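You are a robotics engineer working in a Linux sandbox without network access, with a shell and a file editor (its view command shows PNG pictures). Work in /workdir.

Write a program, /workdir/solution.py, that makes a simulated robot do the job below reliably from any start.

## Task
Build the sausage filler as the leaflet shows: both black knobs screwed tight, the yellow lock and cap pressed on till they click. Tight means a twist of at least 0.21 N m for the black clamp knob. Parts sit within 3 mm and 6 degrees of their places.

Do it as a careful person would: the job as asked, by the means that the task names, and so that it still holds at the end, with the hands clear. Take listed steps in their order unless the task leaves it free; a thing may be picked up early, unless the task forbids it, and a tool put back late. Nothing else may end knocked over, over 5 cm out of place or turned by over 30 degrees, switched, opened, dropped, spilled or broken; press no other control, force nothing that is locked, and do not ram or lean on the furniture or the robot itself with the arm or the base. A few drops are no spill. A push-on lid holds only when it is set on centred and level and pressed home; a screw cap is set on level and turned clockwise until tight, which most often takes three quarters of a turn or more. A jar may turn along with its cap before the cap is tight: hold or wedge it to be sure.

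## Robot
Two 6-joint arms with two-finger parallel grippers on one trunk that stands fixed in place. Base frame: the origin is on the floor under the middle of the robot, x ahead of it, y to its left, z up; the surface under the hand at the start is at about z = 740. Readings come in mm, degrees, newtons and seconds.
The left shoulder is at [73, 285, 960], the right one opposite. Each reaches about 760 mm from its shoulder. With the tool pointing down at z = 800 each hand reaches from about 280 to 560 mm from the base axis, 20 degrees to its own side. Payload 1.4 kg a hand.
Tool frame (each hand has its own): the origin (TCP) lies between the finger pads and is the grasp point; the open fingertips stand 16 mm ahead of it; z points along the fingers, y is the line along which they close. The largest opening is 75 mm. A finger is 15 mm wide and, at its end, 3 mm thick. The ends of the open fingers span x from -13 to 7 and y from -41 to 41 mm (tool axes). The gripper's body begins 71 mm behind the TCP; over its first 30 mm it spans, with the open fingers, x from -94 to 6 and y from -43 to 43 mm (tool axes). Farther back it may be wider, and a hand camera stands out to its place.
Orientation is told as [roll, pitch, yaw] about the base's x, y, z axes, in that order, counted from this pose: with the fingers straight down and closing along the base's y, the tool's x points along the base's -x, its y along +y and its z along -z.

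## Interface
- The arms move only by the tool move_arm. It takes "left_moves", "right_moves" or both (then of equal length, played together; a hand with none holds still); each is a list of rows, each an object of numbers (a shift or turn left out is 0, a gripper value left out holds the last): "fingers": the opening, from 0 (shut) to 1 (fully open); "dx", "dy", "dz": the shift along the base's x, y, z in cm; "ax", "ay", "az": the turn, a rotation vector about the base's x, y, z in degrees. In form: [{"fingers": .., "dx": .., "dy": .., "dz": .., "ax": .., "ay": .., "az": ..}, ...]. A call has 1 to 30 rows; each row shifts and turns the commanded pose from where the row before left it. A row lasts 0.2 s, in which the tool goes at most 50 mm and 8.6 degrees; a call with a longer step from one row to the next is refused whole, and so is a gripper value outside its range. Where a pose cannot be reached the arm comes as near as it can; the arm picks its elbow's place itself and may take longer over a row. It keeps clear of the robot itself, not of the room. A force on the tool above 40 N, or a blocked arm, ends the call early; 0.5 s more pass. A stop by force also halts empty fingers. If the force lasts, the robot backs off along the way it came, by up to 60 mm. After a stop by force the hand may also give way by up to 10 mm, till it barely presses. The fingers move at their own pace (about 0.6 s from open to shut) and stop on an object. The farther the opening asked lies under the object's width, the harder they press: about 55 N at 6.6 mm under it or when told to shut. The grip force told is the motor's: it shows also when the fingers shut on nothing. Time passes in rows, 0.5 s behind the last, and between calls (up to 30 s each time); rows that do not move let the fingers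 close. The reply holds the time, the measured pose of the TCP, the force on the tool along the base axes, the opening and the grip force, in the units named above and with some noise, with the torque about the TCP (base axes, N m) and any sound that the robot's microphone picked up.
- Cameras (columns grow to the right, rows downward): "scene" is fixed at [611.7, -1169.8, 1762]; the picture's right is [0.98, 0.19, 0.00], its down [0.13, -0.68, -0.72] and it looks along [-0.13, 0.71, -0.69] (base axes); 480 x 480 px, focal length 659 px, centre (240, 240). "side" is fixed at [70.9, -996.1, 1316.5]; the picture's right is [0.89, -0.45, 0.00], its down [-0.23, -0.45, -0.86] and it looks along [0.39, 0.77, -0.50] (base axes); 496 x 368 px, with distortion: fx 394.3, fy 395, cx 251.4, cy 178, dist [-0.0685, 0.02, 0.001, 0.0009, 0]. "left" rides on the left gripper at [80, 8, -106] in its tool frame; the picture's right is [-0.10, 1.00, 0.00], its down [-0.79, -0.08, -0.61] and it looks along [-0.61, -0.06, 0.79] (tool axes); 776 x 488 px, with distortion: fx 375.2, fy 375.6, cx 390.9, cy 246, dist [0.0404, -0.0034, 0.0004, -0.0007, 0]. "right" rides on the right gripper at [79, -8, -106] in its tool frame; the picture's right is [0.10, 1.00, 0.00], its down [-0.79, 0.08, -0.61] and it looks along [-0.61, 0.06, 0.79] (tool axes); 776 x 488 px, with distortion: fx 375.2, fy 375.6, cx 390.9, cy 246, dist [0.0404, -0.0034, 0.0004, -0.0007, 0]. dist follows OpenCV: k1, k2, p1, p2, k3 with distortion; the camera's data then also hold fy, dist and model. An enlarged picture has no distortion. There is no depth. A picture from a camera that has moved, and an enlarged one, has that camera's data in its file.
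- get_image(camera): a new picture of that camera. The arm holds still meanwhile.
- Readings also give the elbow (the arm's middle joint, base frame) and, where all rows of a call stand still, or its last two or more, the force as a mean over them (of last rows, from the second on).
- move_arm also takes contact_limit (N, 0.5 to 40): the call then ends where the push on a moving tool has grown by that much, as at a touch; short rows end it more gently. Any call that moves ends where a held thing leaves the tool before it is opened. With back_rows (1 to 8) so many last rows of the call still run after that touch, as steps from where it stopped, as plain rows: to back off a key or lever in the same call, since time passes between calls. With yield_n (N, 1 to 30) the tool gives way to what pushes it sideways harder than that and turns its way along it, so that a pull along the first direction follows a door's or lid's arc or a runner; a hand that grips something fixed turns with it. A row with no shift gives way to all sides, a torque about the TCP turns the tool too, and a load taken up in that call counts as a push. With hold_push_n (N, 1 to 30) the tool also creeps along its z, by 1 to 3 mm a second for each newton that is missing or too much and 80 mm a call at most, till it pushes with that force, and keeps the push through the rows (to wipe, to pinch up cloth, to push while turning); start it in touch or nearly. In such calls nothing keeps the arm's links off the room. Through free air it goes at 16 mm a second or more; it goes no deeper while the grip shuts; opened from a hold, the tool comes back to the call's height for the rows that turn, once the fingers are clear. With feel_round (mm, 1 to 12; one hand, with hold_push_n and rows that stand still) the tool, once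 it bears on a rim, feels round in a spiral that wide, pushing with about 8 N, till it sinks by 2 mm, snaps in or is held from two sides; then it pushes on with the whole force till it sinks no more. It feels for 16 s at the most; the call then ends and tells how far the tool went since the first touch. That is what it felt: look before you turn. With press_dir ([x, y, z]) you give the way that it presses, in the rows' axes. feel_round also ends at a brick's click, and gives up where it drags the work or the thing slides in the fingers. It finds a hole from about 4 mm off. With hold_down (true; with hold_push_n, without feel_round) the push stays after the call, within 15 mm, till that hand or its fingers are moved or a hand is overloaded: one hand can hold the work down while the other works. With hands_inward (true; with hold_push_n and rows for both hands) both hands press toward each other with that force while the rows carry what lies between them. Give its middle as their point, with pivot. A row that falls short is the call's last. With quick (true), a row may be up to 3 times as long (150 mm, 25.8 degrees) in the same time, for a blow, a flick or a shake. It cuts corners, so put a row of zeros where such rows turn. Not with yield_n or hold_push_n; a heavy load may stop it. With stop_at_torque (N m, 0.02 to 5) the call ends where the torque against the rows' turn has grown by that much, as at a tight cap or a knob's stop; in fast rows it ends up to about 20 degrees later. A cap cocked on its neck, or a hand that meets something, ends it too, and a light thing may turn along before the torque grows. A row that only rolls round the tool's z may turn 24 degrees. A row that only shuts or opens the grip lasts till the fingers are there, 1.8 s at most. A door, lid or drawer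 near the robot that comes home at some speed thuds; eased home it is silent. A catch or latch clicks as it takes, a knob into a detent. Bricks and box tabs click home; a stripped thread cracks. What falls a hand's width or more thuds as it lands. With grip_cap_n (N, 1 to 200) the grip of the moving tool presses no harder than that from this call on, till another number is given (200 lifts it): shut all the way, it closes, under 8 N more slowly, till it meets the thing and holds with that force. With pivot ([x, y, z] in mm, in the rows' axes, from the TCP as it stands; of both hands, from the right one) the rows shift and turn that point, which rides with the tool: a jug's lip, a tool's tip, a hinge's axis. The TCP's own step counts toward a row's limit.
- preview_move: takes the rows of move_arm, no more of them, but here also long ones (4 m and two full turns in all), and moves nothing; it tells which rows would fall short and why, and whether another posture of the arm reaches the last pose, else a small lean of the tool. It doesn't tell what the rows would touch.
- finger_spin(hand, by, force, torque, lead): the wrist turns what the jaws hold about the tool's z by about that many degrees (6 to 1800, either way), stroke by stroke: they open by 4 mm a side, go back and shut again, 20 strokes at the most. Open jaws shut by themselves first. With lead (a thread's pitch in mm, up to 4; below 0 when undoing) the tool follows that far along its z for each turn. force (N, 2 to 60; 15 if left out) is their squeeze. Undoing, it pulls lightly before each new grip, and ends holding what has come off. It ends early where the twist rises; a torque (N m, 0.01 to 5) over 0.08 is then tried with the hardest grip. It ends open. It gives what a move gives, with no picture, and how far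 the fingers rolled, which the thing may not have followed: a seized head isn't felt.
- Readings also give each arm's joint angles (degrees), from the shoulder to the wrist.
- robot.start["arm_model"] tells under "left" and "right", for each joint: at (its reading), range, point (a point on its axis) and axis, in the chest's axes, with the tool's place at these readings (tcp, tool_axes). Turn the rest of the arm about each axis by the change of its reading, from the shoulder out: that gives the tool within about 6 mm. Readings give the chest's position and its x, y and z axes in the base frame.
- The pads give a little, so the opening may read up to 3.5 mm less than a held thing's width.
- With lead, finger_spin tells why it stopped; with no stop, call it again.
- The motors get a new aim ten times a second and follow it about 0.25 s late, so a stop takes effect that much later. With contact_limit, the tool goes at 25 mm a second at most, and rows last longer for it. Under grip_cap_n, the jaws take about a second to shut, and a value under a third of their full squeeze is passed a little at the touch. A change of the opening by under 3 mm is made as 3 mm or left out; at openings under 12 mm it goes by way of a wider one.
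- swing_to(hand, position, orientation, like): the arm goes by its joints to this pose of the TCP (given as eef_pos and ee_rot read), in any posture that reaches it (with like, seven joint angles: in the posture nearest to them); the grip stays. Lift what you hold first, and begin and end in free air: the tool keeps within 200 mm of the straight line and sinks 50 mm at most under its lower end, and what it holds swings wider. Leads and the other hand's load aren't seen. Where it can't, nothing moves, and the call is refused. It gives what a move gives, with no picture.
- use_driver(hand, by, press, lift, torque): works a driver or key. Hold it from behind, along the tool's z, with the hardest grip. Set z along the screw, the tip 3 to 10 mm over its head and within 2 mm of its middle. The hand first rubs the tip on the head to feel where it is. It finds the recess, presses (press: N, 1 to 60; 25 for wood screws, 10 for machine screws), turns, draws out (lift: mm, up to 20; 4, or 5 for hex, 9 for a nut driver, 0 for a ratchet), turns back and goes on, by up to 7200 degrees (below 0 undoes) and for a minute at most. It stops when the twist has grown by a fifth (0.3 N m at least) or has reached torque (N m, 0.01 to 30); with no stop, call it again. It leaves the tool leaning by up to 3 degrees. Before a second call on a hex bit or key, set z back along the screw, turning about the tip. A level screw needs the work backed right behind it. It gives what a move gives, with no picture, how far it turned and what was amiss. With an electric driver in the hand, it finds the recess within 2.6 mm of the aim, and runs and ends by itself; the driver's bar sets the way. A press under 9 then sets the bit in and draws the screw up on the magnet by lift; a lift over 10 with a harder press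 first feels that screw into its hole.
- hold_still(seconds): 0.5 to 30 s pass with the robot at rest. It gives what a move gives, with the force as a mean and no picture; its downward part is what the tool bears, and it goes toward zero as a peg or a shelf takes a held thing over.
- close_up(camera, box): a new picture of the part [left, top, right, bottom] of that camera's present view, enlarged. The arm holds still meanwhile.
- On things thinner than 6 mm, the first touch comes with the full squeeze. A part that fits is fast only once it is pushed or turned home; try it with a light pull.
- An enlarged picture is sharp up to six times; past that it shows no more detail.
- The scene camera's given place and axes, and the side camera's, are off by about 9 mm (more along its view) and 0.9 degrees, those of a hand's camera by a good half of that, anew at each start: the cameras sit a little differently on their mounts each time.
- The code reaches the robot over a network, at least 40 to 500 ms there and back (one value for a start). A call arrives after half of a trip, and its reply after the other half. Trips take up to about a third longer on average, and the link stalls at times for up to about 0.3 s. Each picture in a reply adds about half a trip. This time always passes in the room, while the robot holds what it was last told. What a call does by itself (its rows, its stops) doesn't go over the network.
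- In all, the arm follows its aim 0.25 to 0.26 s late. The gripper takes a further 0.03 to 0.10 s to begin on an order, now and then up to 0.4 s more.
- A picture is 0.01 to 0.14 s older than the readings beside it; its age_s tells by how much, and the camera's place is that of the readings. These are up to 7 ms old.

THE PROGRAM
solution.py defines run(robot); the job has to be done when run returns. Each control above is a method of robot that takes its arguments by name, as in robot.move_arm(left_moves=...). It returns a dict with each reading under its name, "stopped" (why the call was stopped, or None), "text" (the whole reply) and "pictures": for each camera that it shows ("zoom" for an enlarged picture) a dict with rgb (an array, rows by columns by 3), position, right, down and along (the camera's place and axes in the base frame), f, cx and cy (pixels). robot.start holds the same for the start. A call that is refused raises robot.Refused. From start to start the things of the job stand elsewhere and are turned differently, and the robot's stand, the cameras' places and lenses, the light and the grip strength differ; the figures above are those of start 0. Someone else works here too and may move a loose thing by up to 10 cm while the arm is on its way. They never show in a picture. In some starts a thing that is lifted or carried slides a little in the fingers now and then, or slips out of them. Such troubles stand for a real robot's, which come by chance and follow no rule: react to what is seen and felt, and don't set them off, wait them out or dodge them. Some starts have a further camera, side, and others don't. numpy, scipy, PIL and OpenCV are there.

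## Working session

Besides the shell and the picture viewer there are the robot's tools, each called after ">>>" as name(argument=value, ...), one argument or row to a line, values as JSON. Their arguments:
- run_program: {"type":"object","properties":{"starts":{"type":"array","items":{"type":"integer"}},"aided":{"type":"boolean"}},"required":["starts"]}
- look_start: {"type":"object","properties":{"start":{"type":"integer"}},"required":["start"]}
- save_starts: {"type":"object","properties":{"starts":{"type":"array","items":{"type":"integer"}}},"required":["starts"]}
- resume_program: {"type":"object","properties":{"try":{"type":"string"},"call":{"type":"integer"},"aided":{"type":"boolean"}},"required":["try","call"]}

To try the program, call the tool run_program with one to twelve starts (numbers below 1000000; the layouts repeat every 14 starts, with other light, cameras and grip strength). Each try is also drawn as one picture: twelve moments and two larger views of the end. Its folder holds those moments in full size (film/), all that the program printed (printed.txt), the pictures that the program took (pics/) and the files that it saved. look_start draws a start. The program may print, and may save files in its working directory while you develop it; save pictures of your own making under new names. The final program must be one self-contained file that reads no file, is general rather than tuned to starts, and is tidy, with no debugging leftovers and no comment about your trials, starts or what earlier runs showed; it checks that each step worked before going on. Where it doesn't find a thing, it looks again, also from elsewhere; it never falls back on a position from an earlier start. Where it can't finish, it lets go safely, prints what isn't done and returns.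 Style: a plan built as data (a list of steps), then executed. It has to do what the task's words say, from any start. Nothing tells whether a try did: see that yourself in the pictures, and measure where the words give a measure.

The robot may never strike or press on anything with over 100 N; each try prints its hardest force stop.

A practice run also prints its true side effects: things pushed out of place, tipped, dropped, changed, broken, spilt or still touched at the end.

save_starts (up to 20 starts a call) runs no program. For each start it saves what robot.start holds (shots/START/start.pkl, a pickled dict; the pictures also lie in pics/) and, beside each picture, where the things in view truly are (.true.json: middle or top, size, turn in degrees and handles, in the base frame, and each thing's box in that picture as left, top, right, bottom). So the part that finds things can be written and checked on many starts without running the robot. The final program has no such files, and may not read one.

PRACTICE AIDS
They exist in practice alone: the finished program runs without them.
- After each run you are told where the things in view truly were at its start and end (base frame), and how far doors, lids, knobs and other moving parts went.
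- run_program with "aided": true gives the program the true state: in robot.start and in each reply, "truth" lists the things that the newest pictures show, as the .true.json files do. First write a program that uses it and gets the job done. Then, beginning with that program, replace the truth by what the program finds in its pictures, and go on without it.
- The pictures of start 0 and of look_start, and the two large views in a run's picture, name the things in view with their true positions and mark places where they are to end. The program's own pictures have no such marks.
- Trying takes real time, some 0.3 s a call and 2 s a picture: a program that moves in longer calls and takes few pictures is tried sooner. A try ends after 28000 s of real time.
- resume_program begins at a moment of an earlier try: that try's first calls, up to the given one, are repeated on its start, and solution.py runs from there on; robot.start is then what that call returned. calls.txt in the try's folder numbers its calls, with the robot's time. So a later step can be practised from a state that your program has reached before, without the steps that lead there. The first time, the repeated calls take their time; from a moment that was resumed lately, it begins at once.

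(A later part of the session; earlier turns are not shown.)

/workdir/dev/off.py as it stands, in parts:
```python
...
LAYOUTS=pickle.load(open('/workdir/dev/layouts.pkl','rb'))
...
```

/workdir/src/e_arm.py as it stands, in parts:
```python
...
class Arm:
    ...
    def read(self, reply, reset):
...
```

```bash
cd /workdir && cat src/l_planning.py src/m_skills.py src/n_plan.py
```

```text
# ---------------------------------------------------------------- keeping clear

LINK_RADIUS = 44.0
HAND_MARGINS = np.r_[np.tile(np.interp(FINGER_POINTS[:, 2], (-60, -5), (6, 1)), 2), np.full(len(HOUSING_POINTS), 7.0)]
TABLE_MARGINS = np.r_[np.tile(np.interp(FINGER_POINTS[:, 2], (-50, 0), (4, -2.5)), 2), np.zeros(len(HOUSING_POINTS))]


def link_points(arm, joints):
    """Points on the axes of the upper arm, the forearm and the wrist."""
    places, share = carry(arm.root, chain(arm.side, joints)[1]), np.linspace(0, 1, 9)[:, None]
    links = [places[..., k:k + 1, :] * (1 - share) + places[..., k + 1:k + 2, :] * share for k in range(3)]
    return np.concatenate(links, -2)[..., 4:, :]


class Limb:
    """An arm and its load, standing still, as a thing to keep clear of."""

    def __init__(self, arm):
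        self.links = link_points(arm, arm.joints)
        self.bodies = [Body(HOUSING, arm.tool), *arm.hand()[:2], *filter(None, [arm.held])]

    def gaps(self, points):
        gaps = np.min([body.gaps(points) for body in self.bodies], 0)
        near = ((points > self.links.min(0) - 120) & (points < self.links.max(0) + 120)).all(1)
        away = np.linalg.norm(points[near, None] - self.links, axis=2).min(1) - LINK_RADIUS
        gaps[near] = np.minimum(gaps[near], away)
        return gaps - 10


def clearance(arm, joints, opening, obstacles, load=None):
    """How much room, beyond the least that it needs, the arm has in each of these postures."""
    joints = np.atleast_2d(joints)
    own = hand_skin(opening) if load is None else np.vstack([hand_skin(opening), load])
    tools, links = arm.tools(joints), link_points(arm, joints)
    points = np.concatenate([own @ tools[:, :3, :3].transpose(0, 2, 1) + tools[:, None, :3, 3], links], 1)
    rest = np.r_[np.zeros(len(own) - len(HAND_MARGINS)), np.full(links.shape[1], LINK_RADIUS + 5)]
    gaps = np.min([thing.gaps(points.reshape(-1, 3)) for thing in (Body(STAND, np.eye(4)), *obstacles)], 0)
    return np.minimum(gaps.reshape(len(joints), -1) - np.r_[HAND_MARGINS, rest],
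                      points[..., 2] - TABLE - np.r_[TABLE_MARGINS, rest]).min(1)


def strain(arm, joints):
    """How awkward postures are for fine work; without end where they cannot be taken."""
    room, joints = headroom(joints), np.nan_to_num(joints)
    tools, places = chain(arm.side, joints)
    radius = np.linalg.norm((tools[..., :3, 3] - arm.shoulder)[..., :2], axis=-1)
    cost = (5 / np.maximum(room, 1) + ((joints[..., 4] - 90) / 45) ** 2 + (joints[..., 5] / 110) ** 2
            + (radius / 520) ** 4 + (210 / np.maximum(radius, 1)) ** 4)
    clear = STAND.distance(places[..., 2:, :]).min(-1) > LINK_RADIUS + 12
    return np.where((room > 2.5) & clear, cost, np.inf)


def straight(arm, start, goal, step=6.0):
    """The joints along a straight line between two poses of the tool."""
    move = between(start, goal)
    count = int(max(norm(move[:3]) / step, norm(move[3:]) / 3)) + 2
    return arm.solve(np.array([nudged(start, share * move) for share in np.linspace(0, 1, count)]))


def route(arm, goal, obstacles, margin=16.0):
    """Postures through which the arm gets to the goal with room to spare; None if there is no way."""
    load = None if arm.held is None else carry(arm.grip, arm.held.shape.skin[:350])
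    ends = np.array([arm.joints, goal])
    end_tools, end_room = arm.tools(ends), clearance(arm, ends, arm.opening, obstacles, load)

    def passable(a, b):
        joints = np.linspace(a, b, int(np.abs(b - a).max() / 1.5) + 2)
        for some in (joints[::6], joints):
            away = np.linalg.norm(arm.tools(some)[:, None, :3, 3] - end_tools[:, :3, 3], axis=2)
            need = np.minimum(margin, (end_room - 3 + 0.2 * away).min(1))
            if (clearance(arm, some, arm.opening, obstacles, load) < need).any():
                return False
        return True

    if passable(*ends):
        return list(ends)
    nodes = [*ends]
    for tool, joints in zip(end_tools, ends):
        for rise, back, tilt in itertools.product((45, 100, 170, 240), (0, 70, 150), (0, 14)):
            own = turn("z", -arm.side * joints[0])[:3, :3]
            nodes.append(arm.solve(nudged(tool, np.r_[own @ (-back, 0, rise), own @ (0, -tilt, 0)])))
    for _ in range(40):
        swing = -arm.side * CHANCE.uniform(ends[:, 0].min() - 12, ends[:, 0].max() + 12)
        nodes.append(arm.posture(swing, *CHANCE.uniform((230, 0, 0, 880), (560, 45, 0, 1120))))
        nodes[-1][5] = CHANCE.uniform(*np.sort(ends[:, 5]))
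    nodes = np.array(nodes[2:])[np.isfinite(strain(arm, np.array(nodes[2:])))]
    nodes = np.vstack([ends, nodes[clearance(arm, nodes, arm.opening, obstacles, load) > 0.6 * margin]])
    costs = np.linalg.norm((nodes[:, None] - nodes) * (1, 1, 0.8, 0.7, 0.7, 0.5), axis=2) + 15
    checked = {(0, 1)}
    costs[0, 1] = costs[1, 0] = np.inf
    for _ in range(250):
        before, way = dijkstra(costs, indices=1, return_predecessors=True)[1], [0]
        while before[way[-1]] >= 0:
            way.append(before[way[-1]])
        if len(way) == 1:
            return None
        for a, b in zip(way, way[1:]):
            if (a, b) not in checked and not passable(nodes[a], nodes[b]):
                costs[a, b] = costs[b, a] = np.inf
                break
            checked.add((a, b))
        else:
            return list(nodes[way])
    return None


# ---------------------------------------------------------------- choosing how to hold a part

HOVER = 40.0


@dataclass
class Move:
    """How a part goes from one place to another: both poses are those on which the grip lies."""
    arm: Arm
    grip: Grip
    source: np.ndarray
    goal: np.ndarray
    cost: float


def freed(grip):
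    """The fingers' gap that lets go of a part."""
    return min(grip.width + np.clip(grip.opening - grip.width, -12, 12), WIDEST)


def hold_costs(arm, grips, poses, rise):
    """The strain of each grip on each pose, there and lifted."""
    tools = poses[None] @ np.array([grip.tool for grip in grips])[:, None]
    return (strain(arm, arm.solve(tools)) + strain(arm, arm.solve(shift(z=rise) @ tools))) / 2


def has_room(arm, tool, opening, rise, obstacles):
    """Whether the hand can come straight down to this pose."""
    joints = arm.solve(np.array([shift(z=z) @ tool for z in spaced(0, rise, 14)]))
    return all(clearance(arm, some, opening, obstacles).min() > 0 for some in (joints[:1], joints[1:]))


def plan_move(arms, part, goal, rise, obstacles, later, rough=False, effort=260):
    """The easiest way for one arm to take a part among the obstacles and to set it down among the later ones."""
    kind = part.kind
    grips = [grip for grip in kind.grips if rough or not grip.rough]
    sources, goals = part.at @ kind.symmetry, goal @ kind.symmetry
    options = []
    for arm in arms:
        taking, setting = hold_costs(arm, grips, sources, HOVER), 1.5 * hold_costs(arm, grips, goals, rise)
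        options += [(grip.cost + a.min() + b.min(), arm, grip, a, b) for grip, a, b in zip(grips, taking, setting)]
    best, checks = None, itertools.count()

    def easiest(arm, grip, poses, costs, *room):
        for k in np.argsort(costs):
            if np.isfinite(costs[k]) and next(checks) < effort and has_room(arm, poses[k] @ grip.tool, *room):
                return poses[k], costs[k]
        return None, np.inf

    for least, arm, grip, taking, setting in sorted(options, key=lambda option: option[0]):
        if least >= (best.cost if best else np.inf):
            break
        source, first = easiest(arm, grip, sources, taking, grip.opening, HOVER, obstacles)
        if source is not None:
            target, second = easiest(arm, grip, goals, setting, freed(grip), rise, later)
            if grip.cost + first + second < (best.cost if best else np.inf):
                best = Move(arm, grip, source, target, grip.cost + first + second)
    return best


def parking_places(scene, part, taken, count=400):
    """Poses at which a part would lie free on the table, outside the cells that are taken."""
    for body in scene.bodies(part):
        taken = taken | footprint(body, 8 + 0.25 * (body.skin[:, 2].max() - TABLE))
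    room = np.minimum(scene.room, distance_map(~taken))
    outline = carry(part.kind.lying, part.shape.skin[:80])
    spots = GROUND[(room > 30) & (GROUND[..., 0] > 240) & (GROUND[..., 0] < 620) & (np.abs(GROUND[..., 1]) < 600)]
    places = [shift(*spot) @ turn("z", CHANCE.uniform(0, 360)) for spot in CHANCE.permutation(spots)[:count]]
    places = [(on_map(room, carry(place, outline)).min(), place @ part.kind.lying) for place in places]
    return [(25 / free, place) for free, place in places if free > 18]


def plan_parking(arms, scene, part, taken, obstacles, seat=None, rise=0.0):
    """A way to lay a part on a free spot; if it has a seat, on one from where it can be brought there."""
    kind, later = part.kind, scene.obstacles(part)
    sources, fine = part.at @ kind.symmetry, [grip for grip in kind.grips if not grip.rough]
    takers = [(arm, grip, grip.cost + costs.min()) for arm in arms
              for grip, costs in zip(kind.grips, hold_costs(arm, kind.grips, sources, HOVER))
              if np.isfinite(costs.min()) and any(has_room(arm, sources[k] @ grip.tool, grip.opening, HOVER, obstacles)
                                                  for k in np.argsort(costs)[:8] if np.isfinite(costs[k]))]
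    takers = sorted(takers, key=lambda taker: taker[2])[:24]
    if not takers:
        return None
    seating = {arm: 0 if seat is None else hold_costs(arm, fine, seat @ kind.symmetry, rise).min(1) for arm in arms}
    choices = []
    for cost, place in parking_places(scene, part, taken)[:120]:
        poses = place @ kind.symmetry[::len(kind.symmetry) // 8 + 1]
        for arm in {taker[0] for taker in takers}:
            grips, costs = zip(*(taker[1:] for taker in takers if taker[0] is arm))
            there = (hold_costs(arm, grips, poses, HOVER).min(1) + costs).min()
            if np.isfinite(there):
                onward = min((hold_costs(other, fine, poses, HOVER).min(1) + seating[other]).min() for other in arms)
                choices.append((cost + there + onward + norm((place - part.at)[:3, 3]) / 400, place))
    for cost, place in sorted(choices, key=lambda choice: choice[0])[:10]:
        parked = Part(kind, place)
        onward = seat is None or plan_move(arms, parked, seat, rise, [*later, parked], later)
        move = np.isfinite(cost) and onward and plan_move(arms, part, place, HOVER, obstacles, later, True)
        if move:
            return move
    return None


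# ---------------------------------------------------------------- choosing where the base goes

PLATE = np.vstack([np.c_[spaced(-95, 95, 12), np.full(17, y)] for y in (-70, -5, 60)]
                  + [np.c_[np.full(12, x), spaced(-70, 60, 12)] for x in (-95, 95)])
SPOUT = np.c_[np.zeros(6), np.linspace(-80, -160, 6)]
SWAY = 95.0


def placed(states, points):
    """Points of the base on the table for states (x, y, yaw) of the base."""
    return np.asarray(points, float) @ turns(2, states[..., 2])[..., :2, :2].swapaxes(-1, -2) + states[..., None, :2]


def state_pose(states):
    poses = np.zeros(states.shape[:-1] + (4, 4))
    poses[..., :3, :3], poses[..., :2, 3], poses[..., 2:, 3] = turns(2, states[..., 2]), states[..., :2], (TABLE, 1)
    return poses


def drawn(states, rods, pulls, steps=12):
    """The states that the base passes when one of its rods is drawn straight across the table."""
    passed = []
    for _ in range(steps):
        lever = rods[:, None] * ROD_X * turns(2, states[:, 2])[:, :2, 0]
        across = lever[:, ::-1] * (-1, 1)
        spin = (across * pulls).sum(1) / steps / (SWAY ** 2 + ROD_X ** 2)
        states = states + np.c_[pulls / steps - spin[:, None] * across, np.degrees(spin)]
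        passed.append(states)
    return np.array(passed)


def bench_costs(arms, states):
    """How awkward the work is with the base in these states."""
    poses = state_pose(states)[:, None]

    def least(tools):
        return np.min([strain(arm, arm.solve(poses @ np.array(tools))).min(1) for arm in arms], 0)

    cost = least([hand_at((0, -59, 85), heading, 61) for heading in (90, -90)])
    cost += least([hand_at((0, 0, 325), heading, tilt) for heading in range(0, 360, 30) for tilt in (18, 30)])
    for rod in placed(states, [(ROD_X, 0), (-ROD_X, 0)]).swapaxes(0, 1):
        radius = np.min([np.linalg.norm(rod - arm.shoulder[:2], axis=1) for arm in arms], 0)
        cost += (np.maximum(radius - 375, 0) / 14) ** 2 + (np.maximum(245 - radius, 0) / 14) ** 2
        cost += (np.maximum(275 - rod[:, 0], 0) / 14) ** 2
    return cost


def plan_draws(arms, scene, count=5000):
    """Ways to draw the base to a better place, best first: (rod, pull, parts in the way, cells swept)."""
    start = np.r_[scene.base.at[:2, 3], bearing(scene.base.at[:, 0])]
    states, stages = np.tile(start, (count, 1)), []
    least = min(12, on_map(scene.room, placed(start, PLATE)).min() - 2)
    costs, fine = np.zeros(count), np.ones(count, bool)
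    rooms = [distance_map(~footprint(part, 0)) for part in scene.loose]
    spare = [min(12, on_map(room, placed(start, PLATE)).min() - 3) for room in rooms]
    touched = np.zeros((count, len(rooms)), bool)
    for stage in range(2):
        rods = CHANCE.choice((-1, 1), count)
        hitch = states[:, :2] + rods[:, None] * ROD_X * turns(2, states[:, 2])[:, :2, 0]
        pulls = CHANCE.uniform((250, -330), (480, 330), (count, 2)) - hitch
        pulls *= (CHANCE.uniform(0.2, 1.2, count).clip(0, 1) * (stage == 0 or CHANCE.random(count) < 0.6))[:, None]
        passed = drawn(states, rods, pulls)
        length = np.linalg.norm(pulls, axis=1)
        reach = [np.array([np.linalg.norm(spot - arm.shoulder[:2], axis=1) for spot in (hitch, hitch + pulls)])
                 for arm in arms]
        fine &= (length == 0) | np.any([((radii > 290) & (radii < 680)).all(0) for radii in reach], 0) & (length < 300)
        plates = placed(passed, PLATE)
        fine &= on_map(scene.room, plates).min((0, 2)) > least
        for k, room in enumerate(rooms):
            touched[fine, k] |= on_map(room, plates[:, fine]).min((0, 2)) < spare[k]
        costs += (length > 0) * 1.5 + length / 300
        states = passed[-1]
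        stages.append((rods, pulls, passed))
    fine = np.flatnonzero(fine)
    costs = costs[fine] + bench_costs(arms, states[fine]) + 2.0 * touched[fine].sum(1)
    idle, plans = bench_costs(arms, start[None])[0], []
    for cost, k in sorted(zip(costs, fine))[:40]:
        if cost < idle - 1:
            passed = np.vstack([start, *(passed[:, k] for _, _, passed in stages)])
            swept = np.zeros(CELLS[::-1], np.uint8)
            for plate in placed(passed, np.vstack([PLATE, SPOUT])):
                cv2.fillConvexPoly(swept, cv2.convexHull(np.rint((plate - CORNER) / CELL).astype(np.int32)), 1)
            plans.append(Draw(stages[0][0][k], stages[0][1][k], state_pose(passed[:13:4]),
                              [part for part, hit in zip(scene.loose, touched[k]) if hit], morph(swept, cv2.MORPH_DILATE, 11), cost))
    return plans


@dataclass
class Draw:
    """One pull on a rod: the poses that the base passes, the parts in its way, and the cells that it will sweep."""
    rod: int
    pull: np.ndarray
    poses: np.ndarray
    in_the_way: list
    swept: np.ndarray
    cost: float


def plan_hitch(arms, draw, obstacles):
    """The arm and the tool's poses for a draw: before the rod, on it, at the pull's end, and clear again."""
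    options = []
    rods = [carry(at, (draw.rod * ROD_X, 0, 0)) for at in draw.poses]
    for arm, skew, tilt, height in itertools.product(arms, range(-60, 61, 15), (56, 64), (85, 100, 115)):
        tools = [hand_at(rod + height * UP, bearing(rod - arm.shoulder) + skew, tilt) @ shift(z=-7) for rod in rods]
        away = [shift(*-42 * tool[:2, 2] / norm(tool[:2, 2])) @ tool for tool in (tools[0], tools[-1])]
        tools = np.array([away[0], *tools, away[1]])
        options.append((strain(arm, arm.solve(tools)).mean() + (height - 85) / 40, arm, tools))
    for cost, arm, tools in sorted(options, key=lambda option: option[0]):
        checks = zip(arm.solve(tools), [draw.poses[0], *draw.poses, draw.poses[-1]])
        if np.isfinite(cost) and all(clearance(arm, joints, 30, [*obstacles, Body(BASE, at)])[0] > 0 for joints, at in checks):
            return arm, tools
    return None


# ---------------------------------------------------------------- looking closely

def refit(views, body, others, reach, slack, spins=(0,), level=True):
    """Corrects a body's pose that may be off by the reach. Gives the support of its edges, and their number."""
    view, tries = views[-1], []
    for spin in spins:
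        start = Body(body.shape, body.at @ turn("z", spin))
        ray = start.middle - view.eye
        for step in [np.zeros(3), *slide(view, start, others, reach)[:3]]:
            trial = Body(body.shape, shift(*step - level * ray * step[2] / ray[2]) @ start.at, slack)
            support, count = fit(views, [trial], others, (3, 1.5, 0.7, 0.5))[0]
            tries.append((support * count / (count + 12) - 0.004 * norm(step), support, count, trial.at))
    _, support, count, body.at = max(tries, key=lambda item: item[0])
    return support, count


def box(body, margin):
    return carry(body.at, around(body.shape.middle, (body.shape.high - body.shape.low) / 2 + margin))


class Setback(Exception):
    """Something did not go as meant; the step may be tried again."""


# ---------------------------------------------------------------- the work

class Builder:
    """Does the steps of the plan."""

    def __init__(self, robot):
        self.rig, self.scene = Rig(robot), None
        self.arms = self.rig.arms

    # ---- getting about

    def travel(self, arm, goal):
        """Brings an arm to these joint angles, the other one out of its way first."""
        other = self.rig.other(arm)
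        for mover, target in ((other, rest_posture(other)), (arm, goal)):
            if np.abs(mover.joints - target).max() < (5 if mover is other else 0.5):
                continue
            way = route(mover, target, [*self.scene.obstacles(mover.held), Limb(self.rig.other(mover))])
            if way is None:
                raise Setback(f"there is no free way for the {mover.name} hand")
            for posture in way[1:]:
                if not self.rig.follow({mover: joined(mover.joints, posture)}, 26 if mover.held else 34):
                    raise Setback(f"the {mover.name} hand was stopped on its way")

    def glide(self, arm, tool, pace=10.0, **options):
        """Moves the tool along a straight line. Tells whether the move ran to its end."""
        path = straight(arm, arm.tool, tool)
        if headroom(path).min() < -1.5:
            raise Setback(f"the {arm.name} hand cannot reach there")
        return self.rig.follow({arm: path}, pace, **options)

    def rise(self, arm, height, pace=10.0):
        """Lifts the tool straight up, as far as the arm allows."""
        path = arm.solve(np.array([shift(z=z) @ arm.tool for z in spaced(0, height, 5)]))
        path = path[np.minimum.accumulate(headroom(path)) > min(headroom(path[0]) - 0.5, 1)]
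        return len(path) < 2 or self.rig.follow({arm: path}, pace, free=False)

    def settle(self, arm, tool, point, tolerance, tries=6):
        """Corrects the joints' stick and slip till a point of the tool stands over its goal."""
        for _ in range(tries):
            miss, twist = carry(tool, point) - carry(arm.tool, point), between(arm.tool, tool)[3:]
            coarse = norm(miss) > 2.5 or abs(miss[2]) > 1.8 or norm(twist[:2]) > 1.3
            if not coarse and norm(miss[:2]) < tolerance and abs(twist[2]) < 0.9:
                return
            goal = arm.solve(tool)
            if not coarse and abs(twist[2]) < 0.9:
                rates, goal = arm.rates(arm.joints, point)[3:5], arm.joints
                goal[3:5] += np.linalg.solve(rates[:, :2] @ rates[:, :2].T + 0.3 * np.eye(2), rates[:, :2] @ miss[:2])
            self.rig.follow({arm: np.array([arm.joints, goal])}, free=False)

    # ---- seeing

    def survey(self):
        """Learns the arms' errors and finds all things."""
        measure_cameras(self.rig)
        for offset in (0, 12):
            shots = sweep(self.rig, offset)
            spot = spot_base(shots)
            if spot is not None:
                self.scene = Scene(calibrate_on_base(self.rig, spot))
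                self.scene.take_in(shots)
                return
        raise Failed("the base is not to be seen")

    def sight(self, arm, part, views, reach):
        """Adds a close view of a lying part and corrects its pose. Tells whether it is there."""
        views.append(self.rig.look(arm, box(part, reach)))
        spins = (0, 22, 45, 67) if part.kind is PISTON and len(views) == 1 else (0,)
        seen = Body(part.shape, part.at)
        support, count = refit(views, seen, self.scene.bodies(part), reach, (4, 4, 2, 0.4, 0.4, 8), spins)
        if support > 0.5 and count > 25:
            part.at = seen.at
        return support > 0.5 and count > 25

    def sight_held(self, arm, reach):
        """Corrects the held part's pose in the fingers. Tells whether it was made out."""
        view = View(self.rig.picture(arm, box(arm.held, reach)), Body(None, arm.mount))
        back = inverse(arm.tool)
        others = [Body(body.shape, back @ body.at) for body in (*arm.hand(), *self.scene.bodies(arm.held))]
        seen = Body(arm.held.shape, arm.grip)
        support, count = refit([view], seen, others, reach, (2, 0.6, 2, 1.5, 3, 1.5), level=False)
        if support > 0.45 and count > 20:
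            arm.grip = seen.at
            arm.held.at = arm.tool @ arm.grip
        return support > 0.45 and count > 20

    def sight_work(self, arm, spot=None, reach=8.0):
        """Corrects the pose of the base and all on it, most exactly round a spot. Tells whether it was made out."""
        scene, held = self.scene, [arm.held] if arm.held else []
        views = [self.rig.look(arm)] + ([] if spot is None else [self.rig.look(arm, around(spot, 22))])
        whole = Group([Body(BASE, np.eye(4)), *(Body(part.shape, part.seat) for part in scene.built)])
        level = shift(*scene.base.at[:3, 3]) @ turn("z", bearing(scene.base.at[:, 0]))
        seen, others = Body(whole, level, (4, 4, 3, 0.3, 0.3, 2)), [*held, *scene.loose]
        support, count = fit(views, [seen], others, [r for r in (12, 8, 5, 3) if r <= reach] + [1.5, 0.8, 0.5])[0]
        if support > 0.45 and count > 60:
            scene.move_base(seen.at)
        self.views = views
        return support > 0.45 and count > 60

    # ---- taking and setting down

    def take(self, part, move):
        """Picks a part up. Tells whether it lay as the move expects; if not, the move has to be planned anew."""
        arm, grip, views = move.arm, move.grip, []
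        offset = inverse(part.at) @ move.source @ grip.tool
        planned = part.at @ offset
        self.rig.fingers(arm, grip.opening)
        self.travel(arm, arm.solve(shift(z=HOVER) @ planned))
        if not self.sight(arm, part, views, 16):
            raise Setback(f"the {part.kind.name} is not where it was")
        change = between(planned, part.at @ offset)
        if norm(change[:3]) > 12 or norm(change[3:]) > 7:
            return False
        self.glide(arm, shift(z=16) @ part.at @ offset)
        self.sight(arm, part, views, 5)
        self.settle(arm, shift(z=16) @ part.at @ offset, np.zeros(3), 2.0, 2)
        self.glide(arm, shift(z=-1.5 * (part.kind is WASHER)) @ part.at @ offset, 6, free=False)
        self.settle(arm, part.at @ offset, np.zeros(3), 2.2, 2)
        self.rig.fingers(arm, 0 if grip.opening > grip.width else grip.width + 4)
        if abs(arm.opening - grip.width + 1.5) > 4:
            raise Setback(f"the fingers missed the {part.kind.name}")
        slip = between(inverse(arm.tool) @ part.at, inverse(offset)) * (0, 1, 0, 1, 0, 1)
        arm.held, arm.grip = part, nudged(inverse(arm.tool) @ part.at, slip * (0, 0, 0, 1, 0, 1))
        arm.grip[1, 3] += slip[1]
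        self.rise(arm, HOVER)
        self.sight_held(arm, 6)
        return True

    def let_go(self, arm, grip, height):
        arm.held = None
        self.rig.fingers(arm, freed(grip))
        self.rise(arm, height)

    def lay_down(self, move):
        arm = move.arm
        goal = move.goal @ move.grip.tool
        self.travel(arm, arm.solve(shift(z=HOVER) @ goal))
        self.glide(arm, shift(z=TABLE - 2 - carry(goal @ arm.grip, arm.held.shape.skin)[:, 2].min()) @ goal, 6, free=False)
        part = arm.held
        self.let_go(arm, move.grip, HOVER)
        part.at = move.goal
        if not self.sight(arm, part, [], 16):
            raise Setback(f"the {part.kind.name} is not where it was laid")

    def park(self, part, taken, seat=None, rise=0.0):
        for _ in range(3):
            move = plan_parking(self.arms, self.scene, part, taken, self.scene.obstacles(), seat, rise)
            if move is None:
                raise Setback(f"the {part.kind.name} cannot be moved")
            if self.take(part, move):
                return self.lay_down(move)
        raise Setback(f"the {part.kind.name} does not keep still")

    def fetch(self, step):
        """Takes a part for a step in such a way that it can be built in. Gives the move."""
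        scene, rise = self.scene, step.entries[0] + 14
        for _ in range(5):
            seat = scene.base.at @ step.seat
            parts = [part for part in scene.loose if part.kind is step.kind]
            if not parts:
                raise Setback(f"the {step.kind.name} is not to be seen")
            moves = [(plan_move(self.arms, part, seat, rise, scene.obstacles(), scene.obstacles(part)), part) for part in parts]
            move, part = min(moves, key=lambda item: item[0].cost if item[0] else np.inf)
            if move is None:
                self.park(part, footprint(scene.base, 40), seat, rise)
            elif self.take(part, move):
                return move
        raise Setback(f"the {step.kind.name} cannot be taken")

    # ---- fitting

    def line_up(self, arm, seat, height, tolerance):
        """Brings the held part to that height over its seat (on the base), guided by the camera."""
        self.sight_work(arm, carry(self.scene.base.at @ shift(z=height) @ seat, (0, 0, 0)))
        self.sight_held(arm, 5)
        tool = self.tool_for(arm, seat, height)
        self.glide(arm, tool, 6, free=False)
        self.settle(arm, tool, arm.grip[:3, 3], tolerance)

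    def tool_for(self, arm, seat, height):
        return self.scene.base.at @ shift(z=height) @ seat @ inverse(arm.grip)

    def offset(self, arm, seat):
        """Where the held part is from its seat, in the base's axes."""
        return between(seat, inverse(self.scene.base.at) @ arm.held.at)

    def feel_in(self, arm, push):
        self.rig.call("move_arm", [arm], **{arm.name + "_moves": [{}] * 2}, hold_push_n=push, feel_round=3,
                      press_dir=[0, 0, -1])

    def insert(self, arm, step, seat):
        """Lowers the held part onto its seat."""
        self.travel(arm, arm.solve(self.tool_for(arm, seat, step.entries[0] + 14)))
        self.line_up(arm, seat, step.entries[0] + 8, 3)
        for entry, after in zip(step.entries, (*step.entries[1:], None)):
            self.line_up(arm, seat, entry + 3, 0.8)
            depth = max(entry - 8, step.stop)
            self.glide(arm, self.tool_for(arm, seat, depth - 1), 3, free=False)
            if self.offset(arm, seat)[2] > entry - 0.55 * (entry - depth):
                self.feel_in(arm, 8)
            self.glide(arm, self.tool_for(arm, seat, after + 6 if after else step.stop - 2), 6, free=False)

    def fit_part(self, step):
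        move = self.fetch(step)
        arm, seat = move.arm, inverse(self.scene.base.at) @ move.goal
        self.insert(arm, step, seat)
        part = arm.held
        part.seat = seat
        self.let_go(arm, move.grip, step.entries[0] + 14)
        self.scene.move_base(self.scene.base.at)
        self.sight_work(arm, part.at[:3, 3])


# ---------------------------------------------------------------- the plan

@dataclass
class Step:
    """A step of the leaflet: the part, its seat on the base, and the heights over it at which it has to find its way in."""
    action: str
    kind: Kind = None
    seat: np.ndarray = None
    entries: tuple = ()
    stop: float = 0.0


PLAN = [
    Step("survey"),
    Step("fit_part", NOZZLE, shift(0, -56.5, 34) @ turn("x", 90), (43,)),
    Step("fit_part", LOCK, shift(0, -58.95, SOCKET_TOP), (7,), 2.0),
    Step("fit_part", RING, shift(z=CUP_FLOOR), (12,)),
    Step("fit_part", BARREL, shift(z=CUP_FLOOR + 4), (8,)),
    Step("fit_part", PISTON, shift(z=CUP_FLOOR + 4), (110,)),
    Step("fit_part", BRIDGE, shift(z=171), (67, 32)),
    Step("fit_part", WASHER, shift(ROD_X, 0, 181), (22,)),
    Step("fit_part", WASHER, shift(-ROD_X, 0, 181), (22,)),
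    Step("fit_part", KNOB, shift(ROD_X, 0, 185), (18,), 14.0),
    Step("fit_part", KNOB, shift(-ROD_X, 0, 185), (18,), 14.0),
    Step("fit_part", WHEEL, shift(z=212), (26, 16)),
    Step("fit_part", CAP, shift(z=227), (11,), 4.0),
]
```

```bash
cd /workdir && cat dev/off.py dev/pick.py dev/t9.py dev/t10.py dev/t11.py dev/e11.py; ls runs; ls start0/pics
```

```text
# offline helpers
import glob, json, pickle, os, sys, time
for f in sorted(glob.glob('/workdir/src/[a-y]_*.py')): exec(compile(open(f).read(),f,'exec'))
np.set_printoptions(precision=2, suppress=True, linewidth=170)
from PIL import Image
def loadpic(stem):
    p=json.load(open(stem+'.json')); p['rgb']=np.array(Image.open(stem+'.png').convert('RGB')); return p
def overlay(view,bodies,others=(),scale=1,rot=True,gain=1.0,box=None):
    im=cv2.resize(np.clip((np.exp(view.tone)-25)*float(gain),0,255).astype(np.uint8),None,fx=scale,fy=scale,interpolation=cv2.INTER_CUBIC)
    for b in bodies:
        t=Trace(view,b,(*bodies,*others))
        if len(t.contours)==0: continue
        for u,v in (t.project()[1]+0.5)*scale-0.5: cv2.circle(im,(int(u*16),int(v*16)),16,(0,255,0),-1,cv2.LINE_AA,4)
    if box is not None: im=im[int(box[1]*scale):int(box[3]*scale),int(box[0]*scale):int(box[2]*scale)]
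    return im[::-1,::-1] if rot else im
def sheet(ims,cols=2,out='/tmp/m.png',scale=1):
    w=max(i.shape[1] for i in ims);h=max(i.shape[0] for i in ims)
    W=Image.new('RGB',(w*cols,h*((len(ims)+cols-1)//cols)))
    for k,i in enumerate(ims): W.paste(Image.fromarray(np.ascontiguousarray(i)),((k%cols)*w,(k//cols)*h))
    if scale!=1: W=W.resize((int(W.width*scale),int(W.height*scale)),Image.LANCZOS)
    W.save(out)
def dimfit(make,d,keys,pairs,free,reaches=(2,1,0.6,0.4),others=()):
    """pairs: list of (view, body); all bodies get shape make(d); free: bodies with slack"""
    from scipy.optimize import least_squares
    for reach in reaches:
        sh=make(d); tr=[]
        for v,b in pairs:
            b.shape=sh; t=Trace(v,b,(b,*others)); t.eye=carry(inverse(b.at),v.eye); allc=sh.contours(t.eye)
            t.mask=v.sees(carry(b.at,allc[:,:3]),(b,*others))
            if t.mask.sum()<4: continue
            t.search(reach); _,miss,_,w=t.misfit(0.5*reach); _,px,_,n=t.project()
            t.n=n; t.e=px+n*(miss*t.scale)[:,None]; t.w=np.sqrt(w); tr.append(t)
        a0=[b.at for b in free]; x0=np.array([d[k] for k in keys],float); nf=6*len(free)
        sl=np.concatenate([b.slack for b in free])
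        def res(x):
            for i,b in enumerate(free): b.at=nudged(a0[i],x[6*i:6*i+6])
            dd=dict(d); dd.update(zip(keys,x[nf:])); s=make(dd); r=[0.3*x[:nf]/sl,0.05*(x[nf:]-x0)]
            for t in tr:
                c=s.contours(t.eye)
                if len(c)!=len(t.mask): r.append(np.zeros(len(t.w))); continue
                c=c[t.mask]
                r.append(t.w*((t.view.project(carry(t.body.at,c[:,:3]))[0]-t.e)*t.n).sum(1))
            return np.concatenate(r)
        s=least_squares(res,np.r_[np.zeros(nf),x0],loss='soft_l1',f_scale=0.7,diff_step=None,max_nfev=8); r=res(s.x)
        d.update(zip(keys,s.x[nf:].tolist()))
    for v,b in pairs: b.shape=make(d)
    print({k:round(d[k],2) for k in keys},'rms px %.2f'%np.sqrt(np.mean(r**2)))

def load_run(path):
    D=pickle.load(open(path+'/log.pkl','rb')); arms={}
    for l in D['log']:
        if l['h'] not in arms:
            a=arms[l['h']]=Arm.__new__(Arm); a.name=l['h']; a.side=1 if l['h']=='left' else -1; a.offsets=np.zeros(6); a.root=np.eye(4); a.mount=a.seen_mount=l['mount']; a.opening=l['opening']; a.held=None
    return D,arms
def mkview(arms,l):
    a=arms[l['h']]; a.sensed=l['sensed']; a.opening=l['opening']; return a.view(l['pic'])

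def load_cal(st):
    D,arms=load_run(f'runs/012_start{st}'); c,B=pickle.load(open('dev/cal012.pkl','rb'))[st]
    for h,a in arms.items(): a.offsets,a.mount,a.root=c[h]
    return D,arms,B

def load_survey(st):
    import glob as g
    D=pickle.load(open(g.glob(f'/workdir/runs/01[67]_start{st}/survey.pkl')[0],'rb')); arms={}
    for v in D['arms']:
        a=Arm.__new__(Arm); vars(a).update(v); a.push=np.zeros(6); arms[a.name]=a
    return arms,[(arms[h],q,p) for h,q,p in D['shots']],D['base']
LAYOUTS=pickle.load(open('/workdir/dev/layouts.pkl','rb'))
def nameof(t):
    if hasattr(t,'kind'): return t.kind.name
    for k,v in globals().items():
        if v is getattr(t,'shape',0): return k
    return type(t).__name__
def why(arm,joints,opening,obstacles,load=None):
    own = hand_skin(opening) if load is None else np.vstack([hand_skin(opening), load])
    L=link_points(arm,joints); P=np.vstack([carry(arm.tools(joints),own),L]); rest=np.r_[np.zeros(len(own)-len(HAND_MARGINS)),np.full(len(L),LINK_RADIUS+5)]
    R=[(t.gaps(P)-np.r_[HAND_MARGINS,rest],nameof(t)) for t in (Body(STAND,np.eye(4)),*obstacles)]+[(P[:,2]-TABLE-np.r_[TABLE_MARGINS,rest],'table')]
    g,n=min(R,key=lambda r:r[0].min()); k=g.argmin()
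    return '%s %.1f at %s'%(n,g[k],own[k].round() if k<len(own) else 'link%d'%(k-len(own)))
import pickle as _pk
def _named():
    g=globals(); d={k:v for k,v in g.items() if isinstance(v,(Kind,Shape)) or (isinstance(v,type) and v.__name__==k and k in('Arm','Scene','Part','Body','Boards','Move','Grip','Group','View','Shape','Step'))}
    d.update({'shape '+k:v.shape for k,v in list(d.items()) if isinstance(v,Kind)}); return d
def dump(obj,path):
    ids={id(v):k for k,v in _named().items()}
    class P(_pk.Pickler):
        def persistent_id(self,o): return ids.get(id(o))
    with open(path,'wb') as f: P(f).dump(obj)
def undump(path):
    d=_named()
    class U(_pk.Unpickler):
        def persistent_load(self,k): return d[k]
    with open(path,'rb') as f: return U(f).load()
exec(open('dev/off.py').read()); exec(open('dev/pick.py').read())
NAMES={'nozzle':'filling nozzle','yellow lock':'yellow nozzle lock','blue ring':'blue sealing ring','barrel':'filler barrel','piston':'piston','red bridge':'red bridge','washer':'nylon washer','black knob':'black clamp knob','hand wheel':'hand wheel','yellow cap':'yellow spindle cap'}
for st in map(int,sys.argv[1:]):
    arms,shots,base=load_survey(st); t0=time.process_time()
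    S=Scene(base); S.take_in(shots)
    e=[min(norm((p.middle-t['centre'])[:2]) for t in LAYOUTS[st] if t['name']==NAMES[p.kind.name]) for p in S.parts]
    ring=[t['yaw'] for t in LAYOUTS[st] if 'ring' in t['name']][0]
    print(st,len(S.parts),'worst %.0f'%max(e),[k.name for k in KINDS if S.lacks(k)],'board yaw off %.0f'%wrap(bearing(S.rests[RING].at[:,0])-ring,180),'%.0f s'%(time.process_time()-t0),flush=True)
    dump((list(arms.values()),S),f'dev/scene{st}.pkl')
exec(open('dev/off.py').read()); exec(open('dev/pick.py').read())
for st in map(int,sys.argv[1:]):
    arms,S=undump(f'dev/scene{st}.pkl'); out=[]
    for it in range(4):
        t0=time.process_time()
        s0=np.r_[S.base.at[:2,3],bearing(S.base.at[:,0])]; out.append('%s idle %.1f'%(s0.round(),bench_costs(arms,s0[None])[0]))
        D=plan_draws(arms,S)
        if not D: break
        for i,d in enumerate(D):
            h=plan_hitch(arms,d,S.obstacles(S.base,*d.in_the_way))
            if h: break
        if not h: out.append('NO HITCH'); break
        out.append('-> #%d %s rod %d pull %s cost %.1f %s %.1fs'%(i,h[0].name,d.rod,d.pull.round(),d.cost,[p.kind.name for p in d.in_the_way],time.process_time()-t0))
        for p in d.in_the_way:
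            t0=time.process_time(); m=plan_parking(arms,S,p,d.swept,S.obstacles())
            out.append('   park %s %s %.1fs'%(p.kind.name,m and (m.arm.name,m.goal[:2,3].round(),round(m.cost,1)),time.process_time()-t0))
            if m: p.at=m.goal
        S.move_base(d.poses[-1])
    print(st,'\n   '.join(out),flush=True); dump((arms,S),f'dev/sceneb{st}.pkl')
exec(open('dev/off.py').read()); exec(open('dev/pick.py').read())
for st in map(int,sys.argv[1:]):
    arms,S=undump(f'dev/sceneb{st}.pkl'); out=[]
    for step in PLAN[1:]:
        if step.kind is None: continue
        t0=time.process_time(); seat=S.base.at@step.seat; rise=step.entries[0]+14
        part=[p for p in S.loose if p.kind is step.kind][0]; o=step.kind.name.split()[-1]
        m=plan_move(arms,part,seat,rise,S.obstacles(),S.obstacles(part))
        if m is None:
            m=plan_parking(arms,S,part,footprint(S.base,40),S.obstacles(),seat,rise)
            o+=' PARK' if m else ' NOPARK'
            if m: o+='(%s%s)'%(m.arm.name[0],' rough'*m.grip.rough); part.at=m.goal; m=plan_move(arms,part,seat,rise,S.obstacles(),S.obstacles(part))
        if m:
            a=m.arm; T=m.goal@m.grip.tool; o+=' %s t%.0f c%.1f'%(a.name[0],180-lean(T),m.cost)
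            a.sensed=rest_posture(a)-a.offsets; a.opening=m.grip.opening; a.held=None; ob=S.obstacles()+[Limb([b for b in arms if b is not a][0])]
            q=a.solve(shift(z=HOVER)@m.source@m.grip.tool); w=route(a,q,ob); o+=' r%s'%(w and len(w)-2)
            a.sensed=q-a.offsets; a.held=part; a.grip=inverse(m.grip.tool); a.opening=m.grip.width; ob.remove(part)
            w=route(a,a.solve(shift(z=rise)@T),ob); o+=',%s'%(w and len(w)-2); a.held=None; a.sensed=rest_posture(a)-a.offsets
        else: o+=' FAIL'
        part.seat=step.seat; S.move_base(S.base.at); out.append(o+' %.0fs'%(time.process_time()-t0))
    print(st,' | '.join(out),flush=True)
import pickle, time
def run(robot):
    t0=time.process_time(); rig=Rig(robot); measure_cameras(rig); shots=sweep(rig); spot=spot_base(shots); print(spot,time.process_time()-t0)
    base=None
    try: base=calibrate_on_base(rig,spot); print((base@shift(0,-5))[:2,3].round(1),round(bearing(base[:,0]),1),time.process_time()-t0)
    finally: pickle.dump(dict(arms=[vars(a) for a in rig.arms],shots=[(a.name,q,p) for a,q,p in shots],base=base),open('survey.pkl','wb'))
002_start1
003_start0
004_start0
005_start0
006_start0
007_start0
008_start0
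009_start1
009_start6
009_start9
010_start1
010_start6
011_start0
011_start10
011_start8
012_start0
012_start1
012_start10
012_start12
012_start2
012_start5
012_start6
012_start7
013_start0
013_start1
014_start0
014_start1
015_start0
016_start0
016_start1
016_start2
016_start3
016_start4
016_start5
016_start6
017_start10
017_start11
017_start12
017_start13
017_start7
017_start8
017_start9
000_left.json
000_left.png
000_right.json
000_right.png
000_scene.json
000_scene.png
000_side.json
000_side.png
```

View /workdir/start0/pics/000_scene.png

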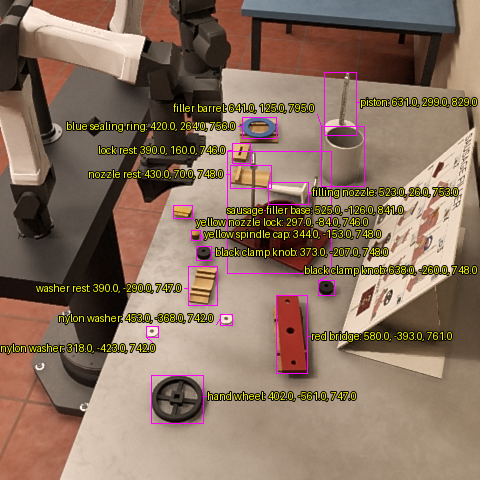

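```bash
cd /workdir && export OMP_NUM_THREADS=1 OPENBLAS_NUM_THREADS=1 && cat > /tmp/l.py <<'E'
exec(open('dev/off.py').read()); exec(open('dev/pick.py').read())
for st in range(14):
    L=LAYOUTS[st]
    print(st,' '.join('%s(%.0f,%.0f|%.0f)'%(t['name'].split()[-1][:4],*t['centre'][:2],t['yaw']) if t['name'].split()[-1] in('base','bridge','nozzle','lock') else '%s(%.0f,%.0f)'%(t['name'].split()[-1][:4],*t['centre'][:2]) for t in L if 'rest' not in t['name']))
E
python3 /tmp/l.py; head -20 runs/016_start2/calls.txt; ls runs/016_start2; cat runs/016_start2/printed.txt | head -50
```

```text
0 base(525,-126|-24) nozz(523,26|-100) ring(420,264) barr(641,125) pist(631,299) brid(580,-393|-79) wash(453,-368) wash(318,-423) whee(402,-561) lock(297,-84|175) knob(373,-207) knob(638,-260) cap(344,-153) boar(420,264)
1 base(628,18|117) nozz(362,250|-151) ring(472,436) barr(711,269) pist(603,468) brid(690,-201|-94) wash(390,-120) wash(349,-279) whee(462,-336) lock(385,143|2) knob(409,-39) knob(517,-130) cap(524,-224) boar(472,436)
2 base(399,-200|6) nozz(223,-71|-180) ring(434,220) barr(675,-46) pist(571,132) brid(438,-487|-120) wash(456,-364) wash(222,-260) whee(297,-608) lock(379,97|86) knob(209,-207) knob(561,-263) cap(526,-366) boar(434,220)
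3 base(385,-169|-104) nozz(314,267|-23) ring(416,243) barr(506,56) pist(601,-206) brid(531,-411|-95) wash(261,-321) wash(352,-494) whee(475,-564) lock(644,170|-9) knob(257,-181) knob(636,-338) cap(355,-419)
4 base(633,46|-81) nozz(372,139|28) ring(429,407) barr(629,332) pist(695,490) brid(631,-174|-72) wash(369,-46) wash(420,37) whee(414,-331) lock(480,20|71) knob(465,103) knob(501,-204) cap(422,-45) boar(429,407)
5 base(538,209|-137) nozz(397,20|82) ring(246,312) barr(454,382) pist(277,468) brid(605,-39|-23) wash(464,-83) wash(654,-292) whee(612,-270) lock(348,-65|-178) knob(229,74) knob(473,84) cap(707,66) boar(246,312)
6 base(577,-36|105) nozz(304,-78|175) ring(344,358) barr(586,172) pist(529,322) brid(572,-250|-103) wash(320,13) wash(440,-92) whee(369,-391) lock(423,220|-128) knob(478,-283) knob(417,-40) cap(515,-463) boar(344,358)
7 base(472,-152|-169) nozz(627,202|-56) ring(420,210) barr(717,-98) pist(733,66) brid(552,-345|-91) wash(378,-499) wash(598,-631) whee(512,-507) lock(355,19|3) knob(640,-285) knob(732,-233) cap(357,-314) boar(420,210)
8 base(532,-52|114) nozz(357,-88|135) ring(363,319) barr(723,117) pist(525,323) brid(503,-338|-93) wash(280,-36) wash(370,3) whee(300,-469) lock(236,-105|-86) knob(248,-207) knob(387,-373) cap(599,-259)
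9 base(637,7|-83) nozz(542,-178|-54) ring(481,302) barr(680,-190) pist(605,266) brid(628,-384|-84) wash(459,-52) wash(533,-257) whee(437,-536) lock(385,-35|134) knob(553,-338) knob(419,-111) cap(402,-173)
10 base(514,-11|89) nozz(671,83|-144) ring(436,406) barr(551,248) pist(756,229) brid(636,-253|-92) wash(535,-156) wash(427,-284) whee(610,-418) lock(560,158|146) knob(326,-80) knob(391,-19) cap(387,41) boar(436,406)
11 base(414,-232|-88) nozz(267,-185|42) ring(415,120) barr(607,8) pist(462,-57) brid(426,-445|-114) wash(534,-494) wash(251,-303) whee(494,-610) lock(219,112|-56) knob(201,-453) knob(600,-172) cap(344,-391)
12 base(515,-150|-90) nozz(713,-99|99) ring(414,255) barr(363,-158) pist(597,29) brid(564,-402|-86) wash(348,-46) wash(327,-505) whee(363,-552) lock(685,146|-19) knob(451,-312) knob(576,-595) cap(564,-283) boar(414,255) leaf(774,-390)
13 base(562,-69|94) nozz(362,196|5) ring(455,337) barr(597,124) pist(661,364) brid(612,-291|-95) wash(443,-116) wash(345,-299) whee(529,-462) lock(554,408|162) knob(451,-333) knob(382,-74) cap(370,-413)
1 3.0 s move_arm
2 3.1 s get_image
3 3.3 s get_image
4 5.2 s move_arm
5 5.4 s get_image
6 5.6 s get_image
7 8.1 s move_arm
8 8.2 s get_image
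9 8.4 s get_image
10 10.0 s move_arm
11 11.4 s move_arm
12 12.4 s move_arm
13 12.6 s get_image
14 12.8 s get_image
15 17.5 s move_arm
16 17.6 s get_image
17 17.8 s get_image
18 20.4 s move_arm
19 20.5 s get_image
20 20.7 s get_image
calls.txt
film
film.png
pics
printed.txt
solution.py
survey.pkl
[ 419.31737   -180.9776274] 2.356553034
[ 398.4 -200.3] 5.4 5.383024529999999
```

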